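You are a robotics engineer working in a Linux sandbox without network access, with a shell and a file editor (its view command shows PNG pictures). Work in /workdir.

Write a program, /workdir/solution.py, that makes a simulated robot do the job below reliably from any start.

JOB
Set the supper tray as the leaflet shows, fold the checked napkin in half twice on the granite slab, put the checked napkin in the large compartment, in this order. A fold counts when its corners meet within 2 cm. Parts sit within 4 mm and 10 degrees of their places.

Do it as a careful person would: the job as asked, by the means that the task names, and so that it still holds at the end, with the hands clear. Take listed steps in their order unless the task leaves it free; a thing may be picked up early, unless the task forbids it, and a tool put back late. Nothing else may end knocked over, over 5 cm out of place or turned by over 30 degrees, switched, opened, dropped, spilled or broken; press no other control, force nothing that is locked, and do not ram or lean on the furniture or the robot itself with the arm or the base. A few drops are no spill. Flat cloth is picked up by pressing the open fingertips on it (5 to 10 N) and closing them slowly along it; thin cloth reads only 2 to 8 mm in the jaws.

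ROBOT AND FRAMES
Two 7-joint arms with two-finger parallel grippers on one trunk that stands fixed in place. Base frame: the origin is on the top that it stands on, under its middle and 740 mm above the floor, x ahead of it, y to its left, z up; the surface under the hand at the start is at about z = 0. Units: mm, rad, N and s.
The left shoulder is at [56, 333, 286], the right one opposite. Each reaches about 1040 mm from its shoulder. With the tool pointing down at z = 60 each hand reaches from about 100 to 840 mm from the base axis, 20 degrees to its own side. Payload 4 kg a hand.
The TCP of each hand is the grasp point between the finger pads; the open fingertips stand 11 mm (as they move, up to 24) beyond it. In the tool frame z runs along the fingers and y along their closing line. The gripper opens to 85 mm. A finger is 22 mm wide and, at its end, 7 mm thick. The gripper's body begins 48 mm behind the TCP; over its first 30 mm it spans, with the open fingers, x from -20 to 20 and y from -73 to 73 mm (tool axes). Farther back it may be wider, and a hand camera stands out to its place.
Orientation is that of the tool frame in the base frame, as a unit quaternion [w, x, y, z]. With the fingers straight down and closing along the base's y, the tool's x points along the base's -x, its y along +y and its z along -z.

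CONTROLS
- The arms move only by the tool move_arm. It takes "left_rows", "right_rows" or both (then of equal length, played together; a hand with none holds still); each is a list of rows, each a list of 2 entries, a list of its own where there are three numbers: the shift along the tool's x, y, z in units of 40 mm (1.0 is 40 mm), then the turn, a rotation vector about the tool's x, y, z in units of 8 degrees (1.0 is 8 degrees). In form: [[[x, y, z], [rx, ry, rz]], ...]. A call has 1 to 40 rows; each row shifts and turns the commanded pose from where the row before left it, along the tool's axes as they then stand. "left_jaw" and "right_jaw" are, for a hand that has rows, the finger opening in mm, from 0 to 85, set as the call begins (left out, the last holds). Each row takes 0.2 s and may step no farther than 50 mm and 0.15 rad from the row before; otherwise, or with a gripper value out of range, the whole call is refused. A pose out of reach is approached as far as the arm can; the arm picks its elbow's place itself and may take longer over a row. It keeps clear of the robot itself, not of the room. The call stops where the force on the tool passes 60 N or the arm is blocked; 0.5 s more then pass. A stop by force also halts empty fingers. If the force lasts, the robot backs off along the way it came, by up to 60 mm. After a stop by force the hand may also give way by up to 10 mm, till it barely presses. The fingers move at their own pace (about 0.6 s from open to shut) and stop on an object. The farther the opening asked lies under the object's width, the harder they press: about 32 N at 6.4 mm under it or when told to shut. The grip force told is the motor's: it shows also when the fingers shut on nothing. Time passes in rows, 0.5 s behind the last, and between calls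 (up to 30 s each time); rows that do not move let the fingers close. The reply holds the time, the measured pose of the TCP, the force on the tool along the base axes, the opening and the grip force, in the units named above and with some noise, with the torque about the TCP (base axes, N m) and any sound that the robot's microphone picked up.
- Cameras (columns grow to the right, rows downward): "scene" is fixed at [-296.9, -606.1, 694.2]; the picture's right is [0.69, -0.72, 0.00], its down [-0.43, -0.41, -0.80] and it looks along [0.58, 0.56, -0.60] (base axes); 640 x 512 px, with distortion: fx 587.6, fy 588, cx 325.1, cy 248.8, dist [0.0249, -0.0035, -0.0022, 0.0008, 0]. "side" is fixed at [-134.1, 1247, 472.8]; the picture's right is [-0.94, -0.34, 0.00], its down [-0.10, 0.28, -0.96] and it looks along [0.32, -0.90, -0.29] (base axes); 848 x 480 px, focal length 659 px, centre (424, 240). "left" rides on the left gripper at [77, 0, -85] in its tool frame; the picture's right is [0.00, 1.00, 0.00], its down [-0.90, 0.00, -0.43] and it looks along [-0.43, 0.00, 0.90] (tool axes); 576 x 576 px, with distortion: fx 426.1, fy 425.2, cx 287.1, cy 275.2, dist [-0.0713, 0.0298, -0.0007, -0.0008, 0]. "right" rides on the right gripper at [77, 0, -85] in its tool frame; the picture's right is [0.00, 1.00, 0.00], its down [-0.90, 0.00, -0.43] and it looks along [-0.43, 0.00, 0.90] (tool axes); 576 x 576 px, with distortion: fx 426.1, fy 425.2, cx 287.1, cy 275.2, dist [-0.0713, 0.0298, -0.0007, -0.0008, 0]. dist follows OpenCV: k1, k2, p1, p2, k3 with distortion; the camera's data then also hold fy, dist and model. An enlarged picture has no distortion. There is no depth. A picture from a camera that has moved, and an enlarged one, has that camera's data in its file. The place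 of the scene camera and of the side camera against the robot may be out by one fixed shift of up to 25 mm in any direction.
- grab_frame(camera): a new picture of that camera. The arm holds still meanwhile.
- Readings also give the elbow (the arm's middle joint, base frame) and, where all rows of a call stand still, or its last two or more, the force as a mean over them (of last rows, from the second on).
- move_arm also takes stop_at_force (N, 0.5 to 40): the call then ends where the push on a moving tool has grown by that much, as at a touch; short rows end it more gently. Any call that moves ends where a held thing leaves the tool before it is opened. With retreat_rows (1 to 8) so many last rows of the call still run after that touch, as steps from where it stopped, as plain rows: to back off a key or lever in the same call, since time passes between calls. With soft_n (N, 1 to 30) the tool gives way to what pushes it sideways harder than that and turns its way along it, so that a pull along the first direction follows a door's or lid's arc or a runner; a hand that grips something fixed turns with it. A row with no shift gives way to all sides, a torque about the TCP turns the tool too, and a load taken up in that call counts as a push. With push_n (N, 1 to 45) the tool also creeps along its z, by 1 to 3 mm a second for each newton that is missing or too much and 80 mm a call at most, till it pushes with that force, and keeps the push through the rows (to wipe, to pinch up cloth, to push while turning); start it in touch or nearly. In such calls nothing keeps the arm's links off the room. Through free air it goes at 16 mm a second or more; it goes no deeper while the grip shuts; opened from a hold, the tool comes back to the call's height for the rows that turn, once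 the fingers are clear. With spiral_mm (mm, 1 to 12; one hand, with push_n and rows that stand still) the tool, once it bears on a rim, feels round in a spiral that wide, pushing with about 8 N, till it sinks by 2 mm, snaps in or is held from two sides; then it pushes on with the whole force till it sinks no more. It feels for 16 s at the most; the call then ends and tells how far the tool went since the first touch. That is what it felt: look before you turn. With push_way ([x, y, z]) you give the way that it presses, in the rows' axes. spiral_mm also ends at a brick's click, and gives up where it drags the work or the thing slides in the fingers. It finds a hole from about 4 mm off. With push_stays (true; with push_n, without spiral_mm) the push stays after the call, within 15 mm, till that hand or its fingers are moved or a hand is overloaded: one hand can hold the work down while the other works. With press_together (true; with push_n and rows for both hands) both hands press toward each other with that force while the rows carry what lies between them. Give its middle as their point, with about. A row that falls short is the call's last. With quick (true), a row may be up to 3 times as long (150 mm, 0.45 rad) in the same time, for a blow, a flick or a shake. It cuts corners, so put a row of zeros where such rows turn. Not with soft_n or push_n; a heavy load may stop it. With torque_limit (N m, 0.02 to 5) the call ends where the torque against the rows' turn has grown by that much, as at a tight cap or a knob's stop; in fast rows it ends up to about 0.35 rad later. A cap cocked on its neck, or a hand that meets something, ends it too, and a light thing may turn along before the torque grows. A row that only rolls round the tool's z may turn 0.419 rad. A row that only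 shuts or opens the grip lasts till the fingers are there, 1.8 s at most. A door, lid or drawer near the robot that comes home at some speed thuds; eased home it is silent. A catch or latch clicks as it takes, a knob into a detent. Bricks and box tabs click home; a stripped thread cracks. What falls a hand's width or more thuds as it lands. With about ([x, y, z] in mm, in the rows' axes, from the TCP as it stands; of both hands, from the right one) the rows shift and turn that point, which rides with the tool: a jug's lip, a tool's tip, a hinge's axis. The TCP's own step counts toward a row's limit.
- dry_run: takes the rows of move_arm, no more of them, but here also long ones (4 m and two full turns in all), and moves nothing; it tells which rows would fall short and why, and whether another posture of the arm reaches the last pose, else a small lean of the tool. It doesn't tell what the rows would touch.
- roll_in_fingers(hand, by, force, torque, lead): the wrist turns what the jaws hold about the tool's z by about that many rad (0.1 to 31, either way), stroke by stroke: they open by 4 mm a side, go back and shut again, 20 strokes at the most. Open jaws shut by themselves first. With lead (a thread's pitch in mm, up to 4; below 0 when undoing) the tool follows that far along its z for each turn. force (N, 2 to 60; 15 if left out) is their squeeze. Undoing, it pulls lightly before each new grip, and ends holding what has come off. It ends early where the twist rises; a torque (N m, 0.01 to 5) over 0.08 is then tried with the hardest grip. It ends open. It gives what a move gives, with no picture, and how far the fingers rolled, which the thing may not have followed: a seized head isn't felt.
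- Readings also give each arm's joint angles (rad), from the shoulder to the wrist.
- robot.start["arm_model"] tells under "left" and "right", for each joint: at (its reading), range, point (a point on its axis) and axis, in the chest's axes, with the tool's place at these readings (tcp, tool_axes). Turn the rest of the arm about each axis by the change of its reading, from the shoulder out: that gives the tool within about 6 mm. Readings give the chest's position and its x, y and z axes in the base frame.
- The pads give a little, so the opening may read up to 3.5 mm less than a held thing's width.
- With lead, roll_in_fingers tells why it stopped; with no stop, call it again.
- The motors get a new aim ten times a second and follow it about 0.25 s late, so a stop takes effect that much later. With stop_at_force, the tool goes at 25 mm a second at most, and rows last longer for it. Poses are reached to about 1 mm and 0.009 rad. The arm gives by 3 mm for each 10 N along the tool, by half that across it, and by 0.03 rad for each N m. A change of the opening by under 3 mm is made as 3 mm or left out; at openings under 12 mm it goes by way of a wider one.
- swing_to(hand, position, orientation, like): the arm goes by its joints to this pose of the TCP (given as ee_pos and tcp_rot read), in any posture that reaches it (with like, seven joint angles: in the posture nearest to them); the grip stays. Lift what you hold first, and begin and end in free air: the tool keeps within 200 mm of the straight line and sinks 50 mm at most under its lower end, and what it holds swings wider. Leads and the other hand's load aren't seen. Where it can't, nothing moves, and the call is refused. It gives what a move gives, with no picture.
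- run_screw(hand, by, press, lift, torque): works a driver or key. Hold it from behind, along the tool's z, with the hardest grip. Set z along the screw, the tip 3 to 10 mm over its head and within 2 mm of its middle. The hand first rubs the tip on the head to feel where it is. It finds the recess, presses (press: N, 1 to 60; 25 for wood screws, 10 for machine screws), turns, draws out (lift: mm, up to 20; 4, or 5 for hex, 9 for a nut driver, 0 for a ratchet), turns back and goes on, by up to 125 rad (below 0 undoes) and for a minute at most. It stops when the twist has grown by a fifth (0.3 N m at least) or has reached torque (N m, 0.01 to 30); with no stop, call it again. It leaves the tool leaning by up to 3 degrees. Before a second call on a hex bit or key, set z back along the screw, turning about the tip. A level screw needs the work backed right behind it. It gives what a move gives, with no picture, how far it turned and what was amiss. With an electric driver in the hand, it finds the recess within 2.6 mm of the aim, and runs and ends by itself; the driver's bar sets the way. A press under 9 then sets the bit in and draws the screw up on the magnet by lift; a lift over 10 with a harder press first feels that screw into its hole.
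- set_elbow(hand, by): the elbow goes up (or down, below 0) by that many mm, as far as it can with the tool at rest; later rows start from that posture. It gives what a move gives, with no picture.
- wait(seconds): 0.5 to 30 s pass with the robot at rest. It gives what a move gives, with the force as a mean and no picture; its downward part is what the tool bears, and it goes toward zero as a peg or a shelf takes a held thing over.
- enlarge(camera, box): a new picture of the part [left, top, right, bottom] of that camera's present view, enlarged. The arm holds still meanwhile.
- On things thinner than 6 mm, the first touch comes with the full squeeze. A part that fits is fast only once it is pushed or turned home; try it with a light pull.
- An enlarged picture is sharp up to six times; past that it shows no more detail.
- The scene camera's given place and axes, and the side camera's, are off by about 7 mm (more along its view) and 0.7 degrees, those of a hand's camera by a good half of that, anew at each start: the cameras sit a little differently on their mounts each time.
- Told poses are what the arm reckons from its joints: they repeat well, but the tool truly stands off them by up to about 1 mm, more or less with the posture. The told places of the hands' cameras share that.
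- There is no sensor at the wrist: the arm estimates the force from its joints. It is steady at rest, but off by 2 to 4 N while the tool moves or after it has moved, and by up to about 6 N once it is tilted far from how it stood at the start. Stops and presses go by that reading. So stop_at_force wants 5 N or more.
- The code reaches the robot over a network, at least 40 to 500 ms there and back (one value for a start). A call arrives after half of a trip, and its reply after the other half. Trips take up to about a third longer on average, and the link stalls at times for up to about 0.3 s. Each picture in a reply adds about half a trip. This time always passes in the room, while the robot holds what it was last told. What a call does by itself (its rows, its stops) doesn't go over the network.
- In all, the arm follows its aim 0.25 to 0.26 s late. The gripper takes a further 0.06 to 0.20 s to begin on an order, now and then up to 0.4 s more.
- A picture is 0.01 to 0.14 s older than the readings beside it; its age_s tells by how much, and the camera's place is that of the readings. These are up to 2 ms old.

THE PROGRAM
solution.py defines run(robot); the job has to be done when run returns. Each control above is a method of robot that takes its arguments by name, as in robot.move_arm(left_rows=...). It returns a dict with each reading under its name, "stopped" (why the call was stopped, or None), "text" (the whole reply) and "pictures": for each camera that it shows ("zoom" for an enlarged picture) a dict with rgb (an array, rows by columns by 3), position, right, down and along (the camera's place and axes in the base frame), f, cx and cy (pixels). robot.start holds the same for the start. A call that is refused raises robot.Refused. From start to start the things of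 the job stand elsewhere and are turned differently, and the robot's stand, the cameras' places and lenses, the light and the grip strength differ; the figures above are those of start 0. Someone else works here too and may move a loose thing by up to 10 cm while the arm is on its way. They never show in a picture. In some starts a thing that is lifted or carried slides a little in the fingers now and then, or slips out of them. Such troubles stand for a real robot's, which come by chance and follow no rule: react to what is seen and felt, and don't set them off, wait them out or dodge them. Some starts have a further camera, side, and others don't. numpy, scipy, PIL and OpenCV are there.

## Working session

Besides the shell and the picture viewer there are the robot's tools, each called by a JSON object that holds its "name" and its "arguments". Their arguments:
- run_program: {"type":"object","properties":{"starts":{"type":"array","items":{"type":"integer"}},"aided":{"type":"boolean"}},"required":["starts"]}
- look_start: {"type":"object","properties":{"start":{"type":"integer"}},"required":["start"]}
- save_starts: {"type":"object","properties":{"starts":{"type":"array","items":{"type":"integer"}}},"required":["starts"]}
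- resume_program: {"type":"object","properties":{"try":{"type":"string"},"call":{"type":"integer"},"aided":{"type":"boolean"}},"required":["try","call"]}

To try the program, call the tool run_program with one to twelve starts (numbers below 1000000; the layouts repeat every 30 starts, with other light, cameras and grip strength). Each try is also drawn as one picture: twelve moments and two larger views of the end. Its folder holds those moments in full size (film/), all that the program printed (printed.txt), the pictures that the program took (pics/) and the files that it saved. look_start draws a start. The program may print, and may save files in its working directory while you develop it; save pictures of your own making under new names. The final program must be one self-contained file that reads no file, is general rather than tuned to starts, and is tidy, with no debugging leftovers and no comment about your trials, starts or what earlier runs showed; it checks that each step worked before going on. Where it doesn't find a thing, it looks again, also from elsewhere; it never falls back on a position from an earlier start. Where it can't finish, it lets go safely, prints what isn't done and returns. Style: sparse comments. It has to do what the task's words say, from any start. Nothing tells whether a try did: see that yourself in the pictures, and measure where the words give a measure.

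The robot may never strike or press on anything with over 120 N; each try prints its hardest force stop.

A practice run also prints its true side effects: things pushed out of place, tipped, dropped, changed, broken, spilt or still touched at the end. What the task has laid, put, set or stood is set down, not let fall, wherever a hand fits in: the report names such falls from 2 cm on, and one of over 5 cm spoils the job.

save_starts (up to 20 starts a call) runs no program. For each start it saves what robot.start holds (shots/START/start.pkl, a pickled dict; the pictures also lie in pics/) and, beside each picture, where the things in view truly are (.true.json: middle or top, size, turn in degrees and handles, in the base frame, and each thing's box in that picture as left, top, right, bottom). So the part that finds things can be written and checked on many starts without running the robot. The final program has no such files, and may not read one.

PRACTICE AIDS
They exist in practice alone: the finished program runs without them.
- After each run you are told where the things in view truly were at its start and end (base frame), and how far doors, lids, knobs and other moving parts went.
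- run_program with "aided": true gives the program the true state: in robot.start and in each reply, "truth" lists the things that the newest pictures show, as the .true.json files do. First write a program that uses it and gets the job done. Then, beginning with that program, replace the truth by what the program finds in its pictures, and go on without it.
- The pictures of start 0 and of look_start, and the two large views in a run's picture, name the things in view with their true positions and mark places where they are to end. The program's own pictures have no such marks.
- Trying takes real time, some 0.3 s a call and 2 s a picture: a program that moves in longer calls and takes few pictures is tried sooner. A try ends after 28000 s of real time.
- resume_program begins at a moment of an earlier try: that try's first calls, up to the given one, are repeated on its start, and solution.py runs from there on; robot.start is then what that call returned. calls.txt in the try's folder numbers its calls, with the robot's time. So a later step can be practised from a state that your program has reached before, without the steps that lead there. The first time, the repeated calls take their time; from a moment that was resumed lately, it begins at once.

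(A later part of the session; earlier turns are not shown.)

```bash
cd /workdir && cat dev/a_motion.py dev/h_run.py dev/z5.py dev/z0.py dev/v1.py tmp/build5.sh tmp/r1.sh
```

```text
from contextlib import suppress
from copy import copy
from functools import lru_cache, partial
from itertools import product

import cv2
import numpy as np
from scipy import ndimage
from scipy.spatial.transform import Rotation

UP = np.array([0.0, 0.0, 1.0])
TOOL_DOWN = np.diag([-1.0, 1.0, -1.0])
STILL = [[0.0, 0.0, 0.0], [0.0, 0.0, 0.0]]
TIP = 24.0  # closed fingertips beyond the TCP
CAMERA = np.array([77.0, 0.0, -85.0])
MOUNT_GIVE = (2.5, 2.5, 7.0, 0.3, 0.3, 0.3)
CAMERA_AXES = Rotation.from_matrix(np.array([[0, 1, 0], [-0.903, 0, -0.43], [-0.43, 0, 0.903]]).T).as_matrix()

# The tray in its own frame: x runs toward the rings, y toward the largest of them.
TRAY = (165.0, 140.0, 18.0)
TRAY_FLOOR, TRAY_WALL, RING_TOP = 6.0, 6.0, 16.2
RINGS = {"cup": (105.0, 88.0, 36.4), "dish": (105.0, 5.0, 27.0),
         "salt": (86.0, -58.0, 22.5), "pepper": (128.0, -105.0, 22.5)}
WALLS = [(162, 0, 3, 140), (-162, 0, 3, 140), (0, 137, 165, 3), (0, -137, 165, 3),
         (48.5, 0, 2.5, 140), (-58, -76.5, 106, 2.5)]  # middles and half sizes
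SPOON_PLACE = (-61.0, -107.0)
COMPARTMENT = (-56.0, 31.0)
SLAB_TOP = 8.0
CLUTTER_TOP = 36.0
LEAFLET = 210  # half its width


class Trouble(Exception):
    """A step that did not work out."""


def unit(v):
    v = np.asarray(v, float)
    return v / max(np.linalg.norm(v), 1e-9)


def norm(v):
    return float(np.linalg.norm(v))


def at(xy, z):
    return np.array([xy[0], xy[1], z], float)


def heading(v):
    return float(np.degrees(np.arctan2(v[1], v[0])))


def way(degrees):
    return np.array([np.cos(np.radians(degrees)), np.sin(np.radians(degrees)), 0.0])


def wrap(degrees):
    return (degrees + 180.0) % 360.0 - 180.0


def turn(axis, degrees):
    return Rotation.from_rotvec(unit(axis) * np.radians(degrees)).as_matrix()


def tool(yaw, pitch=0.0):
    """Fingers down with the camera facing `yaw`; pitch swings the fingertips that way."""
    return turn(UP, yaw) @ turn([0, -1, 0], pitch) @ TOOL_DOWN


def upright(r):
    """The same turn about the vertical, without its lean."""
    return turn(np.cross(r[:, 2], UP), np.degrees(np.arccos(min(r[2, 2], 1.0)))) @ r


def compose(a, b):
    return a[0] + a[1] @ b[0], a[1] @ b[1]


def inverse(pose):
    return -pose[1].T @ pose[0], pose[1].T


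def raised(pose, by):
    return pose[0] + by * UP, pose[1]


def reach_of_tips(gap):
    return float(np.interp(gap, [0, 20, 40, 60, 85], [23.7, 23.9, 21.9, 18.5, 10.6]))


def disc(radius):
    return cv2.getStructuringElement(cv2.MORPH_ELLIPSE, (2 * radius + 1,) * 2)


def hand_boxes(gap):
    """Fingers, linkage, palm, camera and wrist as boxes in the tool frame."""
    tip, half = reach_of_tips(gap), gap / 2
    finger = [((-11, 11), (half, half + 7.5), (tip - 17, tip)),
              ((-12, 12), (half, half + 19), (tip - 42, tip - 17)),
              ((-19, 19), (half * 0.6, 46 + half * 0.64), (-80, tip - 42))]
    mirrored = [(x, (-y[1], -y[0]), z) for x, y, z in finger]
    return finger + mirrored + [((-32, 32), (-42, 42), (-150, -58)), ((45, 112), (-28, 28), (-135, -68)),
                                ((-46, 46), (-46, 46), (-350, -150)), ((40, 90), (-46, 46), (-190, -140))]


@lru_cache(maxsize=None)
def hand_points(gap):
    points = []
    for box in hand_boxes(gap):
        step = 8 if box[2][1] > -20 else 14 if box[2][1] > -50 else 28
        lines = [np.linspace(a, b, int(np.ceil((b - a) / step)) + 1) for a, b in box]
        points += [p for p in product(*lines) if any(v in ends for v, ends in zip(p, box))]
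    return np.array(points)


def between(a, b, count):
    shares = np.arange(1, count + 1)[:, None] / count
    turns = Rotation.from_rotvec(shares * Rotation.from_matrix(a[1].T @ b[1]).as_rotvec()).as_matrix()
    return list(zip(a[0] + shares * (b[0] - a[0]), a[1] @ turns))


def subdivide(pose, poses, step, twist=0.13):
    """The poses with enough others between them to keep each step short."""
    out = []
    for a, b in zip([pose] + poses, poses):
        angle = np.arccos(np.clip((np.sum(a[1] * b[1]) - 1) / 2, -1, 1))
        out += between(a, b, int(max(1, np.ceil(norm(b[0] - a[0]) / step), np.ceil(angle / twist))))
    return out


def rows_through(pose, poses):
    rows = []
    for (p0, r0), (p, r) in zip([pose] + poses, poses):
        spin = np.degrees(Rotation.from_matrix(r0.T @ r).as_rotvec())
        rows.append([(r0.T @ (p - p0) / 40).tolist(), (spin / 8).tolist()])
    return rows


class Room:
    """What the hands have to keep clear of."""

    def __init__(self):
        self.posts = {"trunk": [((0, 0), 52, 115), ((48, 11), 26, 115), ((48, -11), 26, 115), ((-50, 0), 70, 900)]}
        self.leaflets = []
        self.tray = self.clutter = None

    def on_tray(self, xy, z=0.0):
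        return at(self.tray, z) + turn(UP, self.tray[2]) @ at(xy, 0)

    def level(self, point):
        return TRAY_FLOOR * np.all(np.abs((point - at(self.tray, 0)) @ turn(UP, self.tray[2]))[:2] < TRAY[:2])

    def over_tray(self, points):
        """The distance to the tray's walls."""
        local = (points - at(self.tray, 0)) @ turn(UP, self.tray[2])
        aside = np.min([np.maximum(np.abs(local[..., 0] - x) - a, np.abs(local[..., 1] - y) - b)
                        for x, y, a, b in WALLS], axis=0)
        return np.maximum(aside, local[..., 2] - TRAY[2])

    def distance(self, points, spare=()):
        x, y, z = points[..., 0], points[..., 1], points[..., 2]
        found = [np.maximum(np.hypot(x - place[0], y - place[1]) - radius, z - top)
                 for name, posts in self.posts.items() if name not in spare for place, radius, top in posts]
        for foot, yaw in self.leaflets:
            back, aside = (points - foot) @ way(yaw), np.abs((points - foot) @ way(yaw + 90))
            found += [np.maximum.reduce([0.44 * z - 0.9 * back, aside - LEAFLET - 6, z - 268]) - 6, 185 - back]
        if self.tray is not None and "tray" not in spare:
            local = np.abs((points - at(self.tray, 0)) @ turn(UP, self.tray[2]))
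            found.append(np.maximum.reduce([local[..., 0] - TRAY[0], local[..., 1] - TRAY[1], z - TRAY[2]]))
        if self.clutter is not None and "clutter" not in spare:
            corner, step, away = self.clutter
            cells = np.clip(np.rint((points[..., :2] - corner) / step).astype(int), 0, np.array(away.shape) - 1)
            found.append(np.maximum(away[cells[..., 0], cells[..., 1]], z - CLUTTER_TOP))
        found.append(z + 999 if "table" in spare else z - 11)
        return np.minimum.reduce(found)

    def clearance(self, poses, gap, spare=(), load=None):
        shape = hand_points(int(np.ceil(gap / 5) * 5))
        shape = shape if load is None else np.vstack([shape, load])
        return min(float(self.distance(shape @ r.T + p, spare).min()) for p, r in poses)


class Chain:
    """Kinematics of one arm, for many postures at once."""

    def __init__(self, start, side):
        model = start["arm_model"][side]
        origin, chest = np.array(start["chest position"]), np.array(start["chest axes"])
        self.rest = np.array(model["at"])
        self.limits = np.array(model["range"])
        self.points = np.array(model["point"]) @ chest + origin
        self.axes = np.array([unit(a) for a in model["axis"]]) @ chest
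        self.tcp = np.array(model["tcp"]) @ chest + origin
        self.frame = Rotation.from_matrix((np.array(model["tool_axes"]) @ chest).T).as_matrix()
        self.skews = [np.cross(np.eye(3), a) for a in self.axes]
        self.base, self.shoulder = self.points[:2]

    def forward(self, q):
        r, t = np.tile(np.eye(3), (len(q), 1, 1)), np.zeros((len(q), 3))
        points, axes = np.zeros((2, len(q), 7, 3))
        for i, k in enumerate(self.skews):
            points[:, i], axes[:, i] = r @ self.points[i] + t, r @ self.axes[i]
            d = (q[:, i] - self.rest[i])[:, None, None]
            r = r @ (np.eye(3) + np.sin(d) * k + (1 - np.cos(d)) * (k @ k))
            t = points[:, i] - r @ self.points[i]
        return r @ self.tcp + t, r @ self.frame, points, axes

    def approach(self, q, pose, rounds):
        """Least joint motion toward a pose, as the arm's own controller goes."""
        for i in range(rounds + 1):
            p, r, points, axes = self.forward(q)
            error = np.hstack([(pose[0] - p) / 300,
                               Rotation.from_matrix(pose[1] @ r.transpose(0, 2, 1)).as_rotvec()])
            if i == rounds:
                return q, np.linalg.norm(error, axis=1) * 300, points
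            jac = np.concatenate([np.cross(axes, p[:, None] - points) / 300, axes], axis=2)
            gram = jac.transpose(0, 2, 1) @ jac + 1e-4 * np.eye(6)
            dq = (jac @ np.linalg.solve(gram, error[..., None]))[..., 0]
            q = q + dq / np.maximum(1, np.abs(dq).max(axis=1, keepdims=True) / 0.4)

    def strain(self, q, miss, points):
        """0 for an easy posture; 1 and more is not to be used."""
        room = np.minimum(q - self.limits[:, 0], self.limits[:, 1] - q)
        room[:, 3] = np.minimum(room[:, 3], (q[:, 3] - 0.25) / 2)
        tight = np.array([0.35, 0.25, 0.35, 0.03, 0.35, 0.08, 0.35])
        easy = np.array([0.9, 0.8, 0.9, 0.14, 0.9, 0.3, 0.8])
        joints = np.clip((easy - room) / (easy - tight), 0, None).max(axis=1)
        elbow = np.clip((520 - points[:, 3, 2]) / 260, 0, None)
        return np.maximum.reduce([joints, elbow, np.clip(miss / 2 - 0.5, 0, None)])

    def stretch(self, pose):
        """A quick guess at the strain, from the wrist's distance to the shoulder."""
        span = norm(pose[0] - 310 * pose[1][:, 2] - self.shoulder)
        return max((330 - span) / 85, (span - 620) / 95, 0)

    def eased(self, pose):
        """The pose, leant about the fingertips no more than the arm's length asks for."""
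        tip, back = pose[0] + TIP * pose[1][:, 2], -pose[1][:, 2]
        home, length = self.shoulder - tip, 310 + TIP
        span = np.clip(norm(length * back - home), 262, 702)
        wanted = np.arccos(np.clip((home @ home + length ** 2 - span ** 2) / (2 * length * norm(home)), -1, 1))
        r = turn(np.cross(home, back), np.degrees(wanted - np.arccos(unit(home) @ back))) @ pose[1]
        return tip - TIP * r[:, 2], r

    def postures(self, pose):
        wrist = pose[0] - 310 * pose[1][:, 2] - self.base
        lean = heading(np.cross(self.axes[1], UP))
        q1 = self.rest[0] + np.radians(wrap(heading(wrist) - lean)) * np.sign(self.axes[0, 2])
        seeds = np.array([[q1 + 0.5 * s * k, 0.6, s, 1.6, 0.0, q6, q7] for s, k in
                          ((0, 0), (0.7, 1), (0.7, -1), (-0.7, 1), (-0.7, -1))
                          for q6 in (0.9, -0.4) for q7 in (-1.5, 1.5)])
        q, miss, points = self.approach(seeds, pose, 22)
        q = np.radians(wrap(np.degrees(q)))
        return q[(self.strain(q, miss, points) < 1) & (q[:, 1] > -0.6)]

    def follow(self, q, poses, spare=0):
        """The worst strain on the way through the poses but the first few, from each posture in q."""
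        worst = np.zeros(len(q))
        for i, pose in enumerate(poses):
            before = q
            q, miss, points = self.approach(q, pose, 2)
            if i < min(spare, len(poses) - 1):
                continue
            jump = np.clip(np.abs(q - before).max(axis=1) / 0.35 - 1, 0, None)
            worst = np.maximum.reduce([worst, self.strain(q, miss, points), jump])
            if worst.min() >= 1:
                break
        return worst

    def plan(self, poses, near):
        """The posture from which the poses are followed best, and its strain."""
        q = self.postures(poses[0])
        if not len(q):
            return None, np.inf
        strain = self.follow(q, subdivide(poses[0], poses, 40))
        rank = strain + 0.02 * np.linalg.norm(q - near, axis=1) + 0.08 * np.abs(q[:, 2]) + 9 * (strain >= 1)
        best = int(np.argmin(rank))
        return q[best], float(strain[best])


class Hand:
    """One arm with its gripper and camera."""

    def __init__(self, robot, readings, room, side):
        self.robot, self.readings, self.room, self.side = robot, readings, room, side
        self.chain = Chain(robot.start, side)
        self.mount, self.wood, self.calibrated = np.zeros(6), None, False
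        room.posts[side] = [(self.chain.base, 55, 360)]

    def read(self, name):
        return np.array(self.readings[f"{self.side}_{name}"], float)

    @property
    def pose(self):
        w, x, y, z = self.read("tcp_rot")
        return self.read("ee_pos"), Rotation.from_quat([x, y, z, w]).as_matrix()

    @property
    def joints(self):
        return self.read("joint angles")

    @property
    def gap(self):
        return float(self.read("finger_gap"))

    def call(self, control, **arguments):
        reply = getattr(self.robot, control)(**arguments)
        self.readings.update(reply)
        return reply

    def rows(self, rows, jaw=None, **options):
        if jaw is not None:
            options[f"{self.side}_jaw"] = float(np.clip(jaw, 0, 85))
        return self.call("move_arm", **{f"{self.side}_rows": rows}, **options)

    def stay(self, count=1, **options):
        return self.rows([STILL] * count, **options)

    def move(self, poses, step=40.0, settle=0, twist=0.13, **options):
        """Through the poses in straight lines; returns why it was stopped, or None."""
        rows = rows_through(self.pose, subdivide(self.pose, poses, step, twist)) + [STILL] * settle
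        for i in range(0, len(rows), 40):
            reply = self.rows(rows[i:i + 40], **options)
            if reply["stopped"]:
                return reply["stopped"]
            if "out of reach" in reply["text"] and norm(self.pose[0] - poses[-1][0]) > 4:
                return "out of reach"
        return None

    def swing(self, pose, q):
        x, y, z, w = Rotation.from_matrix(pose[1]).as_quat()
        try:
            return not self.call("swing_to", hand=self.side, position=pose[0].tolist(),
                                 orientation=[w, x, y, z], like=q.tolist())["stopped"]
        except self.robot.Refused:
            return False

    def polar(self, pose):
        """A pose as seen from the arm's base: bearing, radius, height, yaw and lean."""
        p, r = pose
        bearing = heading(p - self.chain.base)
        r = turn(UP, -bearing) @ r
        lean = unit(np.cross(r[:, 2], UP)) * np.degrees(np.arccos(np.clip(-r[2, 2], -1, 1)))
        yaw = heading((turn(lean, -norm(lean)) @ r)[:, 0])
        return np.array([bearing, norm((p - self.chain.base)[:2]), p[2], yaw, lean[0], lean[1]])

    def cartesian(self, polar):
        bearing, radius, z, yaw, *lean = polar
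        return (at(self.chain.base + radius * way(bearing), z),
                turn(UP, bearing) @ turn([*lean, 0], norm(lean)) @ tool(yaw + 180))

    def arc(self, a, b):
        count = int(np.abs((b - a) / [8, 80, 80, 20, 12, 12]).max()) + 1
        return [self.cartesian(a + (b - a) * i / count) for i in range(count + 1)]

    def travel(self, poses, jaw=None):
        """Takes the empty hand to the first pose, in a posture that can follow the others."""
        gap = max(self.gap, jaw or 0)
        here, there = self.polar(self.pose), self.polar(poses[0])
        limit = np.clip(self.chain.plan(poses, self.joints)[1] + 0.15, 0.6, 0.97)
        margin = min(15, self.room.clearance([self.pose, poses[0]], gap) - 2)

        def over(polar, z, radii=None):
            radius, lean = (polar[1], polar[4:]) if radii is None else (np.clip(polar[1], *radii), (0, 0))
            return np.array([polar[0], radius, max(z, polar[2]), polar[3], *lean])

        def free(path):
            return self.room.clearance(subdivide(path[0], path, 30), gap) > margin

        def climbs(polar):
            paths = [self.arc(over(polar, min(polar[2] + 70, 190)), over(polar, 350, radii))
                     for radii in ((340, 480), (250, 480), (0, 600))]
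            paths.append([self.cartesian(over(polar, 200))])
            return [path for path in paths if free([self.cartesian(polar)] + path)]

        outs, backs = climbs(here), [path[::-1] + poses[:1] for path in climbs(there)]
        paths = [self.arc(over(here, z), over(there, z)) + poses[:1] for z in (100, 150, 230, 330)]
        paths += [out + self.arc(self.polar(out[-1]), self.polar(back[0])) + back for out, back in zip(outs[:1], backs)]
        for path in paths:
            steps = subdivide(self.pose, path + poses[1:], 40)
            if free([self.pose] + path) and self.chain.follow(self.joints[None], steps, 3)[0] < limit:
                break
        else:
            plans = [(*self.chain.plan(back + poses[1:], self.joints), back) for back in backs]
            plans = [plan for plan in plans if plan[0] is not None]
            if not outs or not plans:
                raise Trouble("no free way for the arm")
            q, _, path = min(plans, key=lambda plan: max(plan[1], 0.99))
            self.move(outs[0])
            for yaw in (0, 90, -90, None):
                if self.swing(path[0], q):
                    break
                if yaw is None:
                    raise Trouble("the arm can't swing there")
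                between = self.cartesian([np.clip((here[0] + there[0]) / 2, -45, 45), 420, 400, yaw, 0, 0])
                self.swing(between, self.chain.plan([between], (q + self.joints) / 2)[0])
        stop = self.move(path, step=45, jaw=jaw)
        if stop:
            raise Trouble(f"the arm was stopped on its way: {stop}")

    def park(self):
        rest = self.cartesian([105 if self.side == "left" else -105, 400, 350, 0, 0, 0])
        if norm(self.pose[0] - rest[0]) > 30:
            self.travel([rest])

    def back_off(self, jaw, by):
        """Opens the fingers where they are and takes them straight up."""
        self.stay(jaw=jaw)
        self.move([raised(self.pose, by)], step=20)

    def easiest(self, options, gap, spare=(), margin=4.0):
        """Of (cost, poses, ...) options the best one that is free and in reach, or None."""
        best, least = None, np.inf
        for option in sorted(options, key=lambda o: o[0]):
            if option[0] >= least:
                break
            if self.room.clearance(option[1], gap, spare) > margin:
                strain = self.chain.plan(option[1], self.joints)[1]
                if strain < 0.95 and option[0] + max(strain - 0.3, 0) < least:
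                    best, least = option, option[0] + max(strain - 0.3, 0)
        return best

    def picture(self):
        return View(self.call("grab_frame", camera=self.side)["pictures"][self.side], self)

    def look_at(self, target, distance, yaws=range(0, 360, 30), leans=(0, 12, 25, 40), raise_by=12.0):
        """A picture with the target above the fingers, from as nearly overhead as can be."""
        aside = np.cross(UP, unit(at(target - self.chain.base, 0)))
        options = []
        for yaw, lean, sign in product(yaws, leans, (-1, 1)):
            if lean or sign > 0:
                tilt = turn(aside, sign * lean)
                r = tilt @ tool(yaw, raise_by - 25.5)
                p = target + distance * tilt[:, 2] - r @ CAMERA
                spin = abs(self.polar((p, r))[3] - self.polar(self.pose)[3])
                options.append((lean / 60 + spin / 900, [(p, r)]))
        best = self.easiest(options, 85, margin=22)
        if best is None:
            raise Trouble("no place to look from")
        self.travel(best[1], jaw=85)
        return self.picture()


def run(robot):
    table = Table(robot)
    steps = [("look over the table", table.get_bearings)]
    steps += [(f"set the {part.name}", partial(table.set_part, part)) for part in table.parts]
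    for done, (_, step) in enumerate(steps):
        try:
            step()
        except (Trouble, robot.Refused) as trouble:
            print(f"Stopped: {trouble}. Not done:", ", ".join(name for name, _ in steps[done:]))
            break
    for hand in table.hands:
        with suppress(Trouble, robot.Refused):
            hand.park()
def run(robot):
    v = V[(start_no()//30) % len(V)]; TUNE.update(v); log('LOC variant', start_no() % 30, v); whole(robot, TUNE.get('steps', 3))
def setup2(robot):
    for x in robot.start['truth']: TRUTH[x['name']] = x
    T = Table(robot); T.slab = np.array(TRUTH['granite slab']['top']); tray = T.slab + [-14, 370, 0]; room = T.room
    room.tray = np.array([tray[0], tray[1], -1.0]); room.leaflets = [(at(tray + [193, 46, 0], 0), -1.0), (at(tray + [193, 820, 0], 0), -1.0)]
    for p in T.parts:
        if NAMES[p.name] in TRUTH: T.note(p, tpose(p.name))
    return T
def spread(): return int(round(max(norm((a - b)[:2]) for a, b in combinations(own(), 2))))
ri = lambda x: np.round(x).astype(int).tolist()
def _note(N, tag, **k):
    if 'checked napkin' not in TRUTH: log('LOC', tag, k); return
    C = own(); k = {a: b for a, b in k.items() if b is not None}; v, w = N.inward, N.aside
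    if not hasattr(N, 'order'):
        o = sorted(range(4), key=lambda i: C[i] @ v); N.order = sorted(o[:2], key=lambda i: C[i] @ w) + sorted(o[2:], key=lambda i: C[i] @ w)
    K1, K2, K3, K4 = C[N.order] @ np.array([v, w]).T
    if tag.startswith('before'):
        tr = at(TRUTH['granite slab']['top'], 0) - 193*way(-1 + 90*np.round((heading(v) + 1)/90))
        k.update(rim=round(float((N.rim - tr) @ v), 1), jut=[x for x in ri((tr - C[N.order]) @ v) if x > -60])
    if tag == 'end': k['off'] = ri((at(TRUTH['checked napkin']['centre'], 0) - N.room.on_tray(COMPARTMENT))[:2])
    if tag in ('one', 'two', 'end'): k['size'] = ri(N.outline.size)
    one = spread() > 150
    log('LOC', tag, *(() if tag in ('flat', 'before1', 'shut1') else (ri(K1 - K3), ri(K2 - K4)) if one else (ri(K1 - K3), ri(K2 - K3), ri(K4 - K3), 'sp', spread())), 't%d' % TRUTH['checked napkin']['top_z'], k or '')
    rec(tag, K=C[N.order], **k); N.good = max(norm(K1 - K3), norm(K2 - K4)) < 35
    if tag in SHOTS and tag != 'up': TAG[0] = tag; N.hand.picture(); TAG[0] = ''
    if tag == 'up' and tag in SHOTS: zoom_at(N.hand, 'scene', N.hand.pose[0] - 80*UP, 380)
SHOTS = ('shut3', 'up')
Napkin.note = _note
_look = Napkin.look
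def _look2(N, near, dist, z):
    N.table.use(N.hand); TAG[0] = 'flat' if z == CLOTH else {380: 'two', 330: 'end'}.get(dist, 'one' if z > 11.9 else 'dragged'); r = _look(N, near, dist, z); TAG[0] = ''; return r
Napkin.look = _look2
def whole(robot, steps=3):
    T = setup2(robot); N = Napkin(T)
    try:
        N.first_fold(); N.note('one')
        if not N.good and not os.environ.get('MOCK') or steps < 2: return
        N.second_fold(); N.note('two')
        if spread() > 35 and not os.environ.get('MOCK') or steps < 3: return
        N.put_away(); N.note('end')
    except Trouble as e: log('LOC trouble', e)
if 1:
    _easiest = Hand.easiest
    def _e(H, options, gap, spare=(), margin=4.0):
        r = _easiest(H, options, gap, spare, margin)
        if r is None and len(options) < 9:
            for o in options[:1] + options[-1:]: log('LOC dbg', H.side, 'clear', [round(H.room.clearance([p], gap, spare)) for p in o[1]], 'strain', [round(H.chain.plan(o[1][:i + 1], H.joints)[1], 2) for i in range(len(o[1]))], o[1][0][0].round())
        return r
    Hand.easiest = _e
_use0 = Table.use
def _use1(T, hand):
    v = _use0(T, hand)
    if v and hand.wood is None: hand.wood = wood_colour(v)
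    return v
Table.use = _use1
V = [dict(), dict(a2=80, phi2=0, phi=29), dict(a2=52, phi2=28, last=5)]
#!/bin/bash
cd /workdir; cat dev/[a-g]_*.py dev/xn.py dev/xp.py dev/z0.py $(for f in "$@"; do echo dev/$f.py; done) > solution.py
#!/bin/bash
cd /workdir; for d in runs/$1_*; do echo "${d##*start} $(grep -h -E "^LOC (variant|${2:-peeled|one|trouble})" $d/log.txt | cut -c5-200 | sed "s/, /,/g;s/'//g;s/variant //;s/: /:/g" | tr '\n' '|')"; grep -h -A12 Traceback $d/printed.txt; done
```

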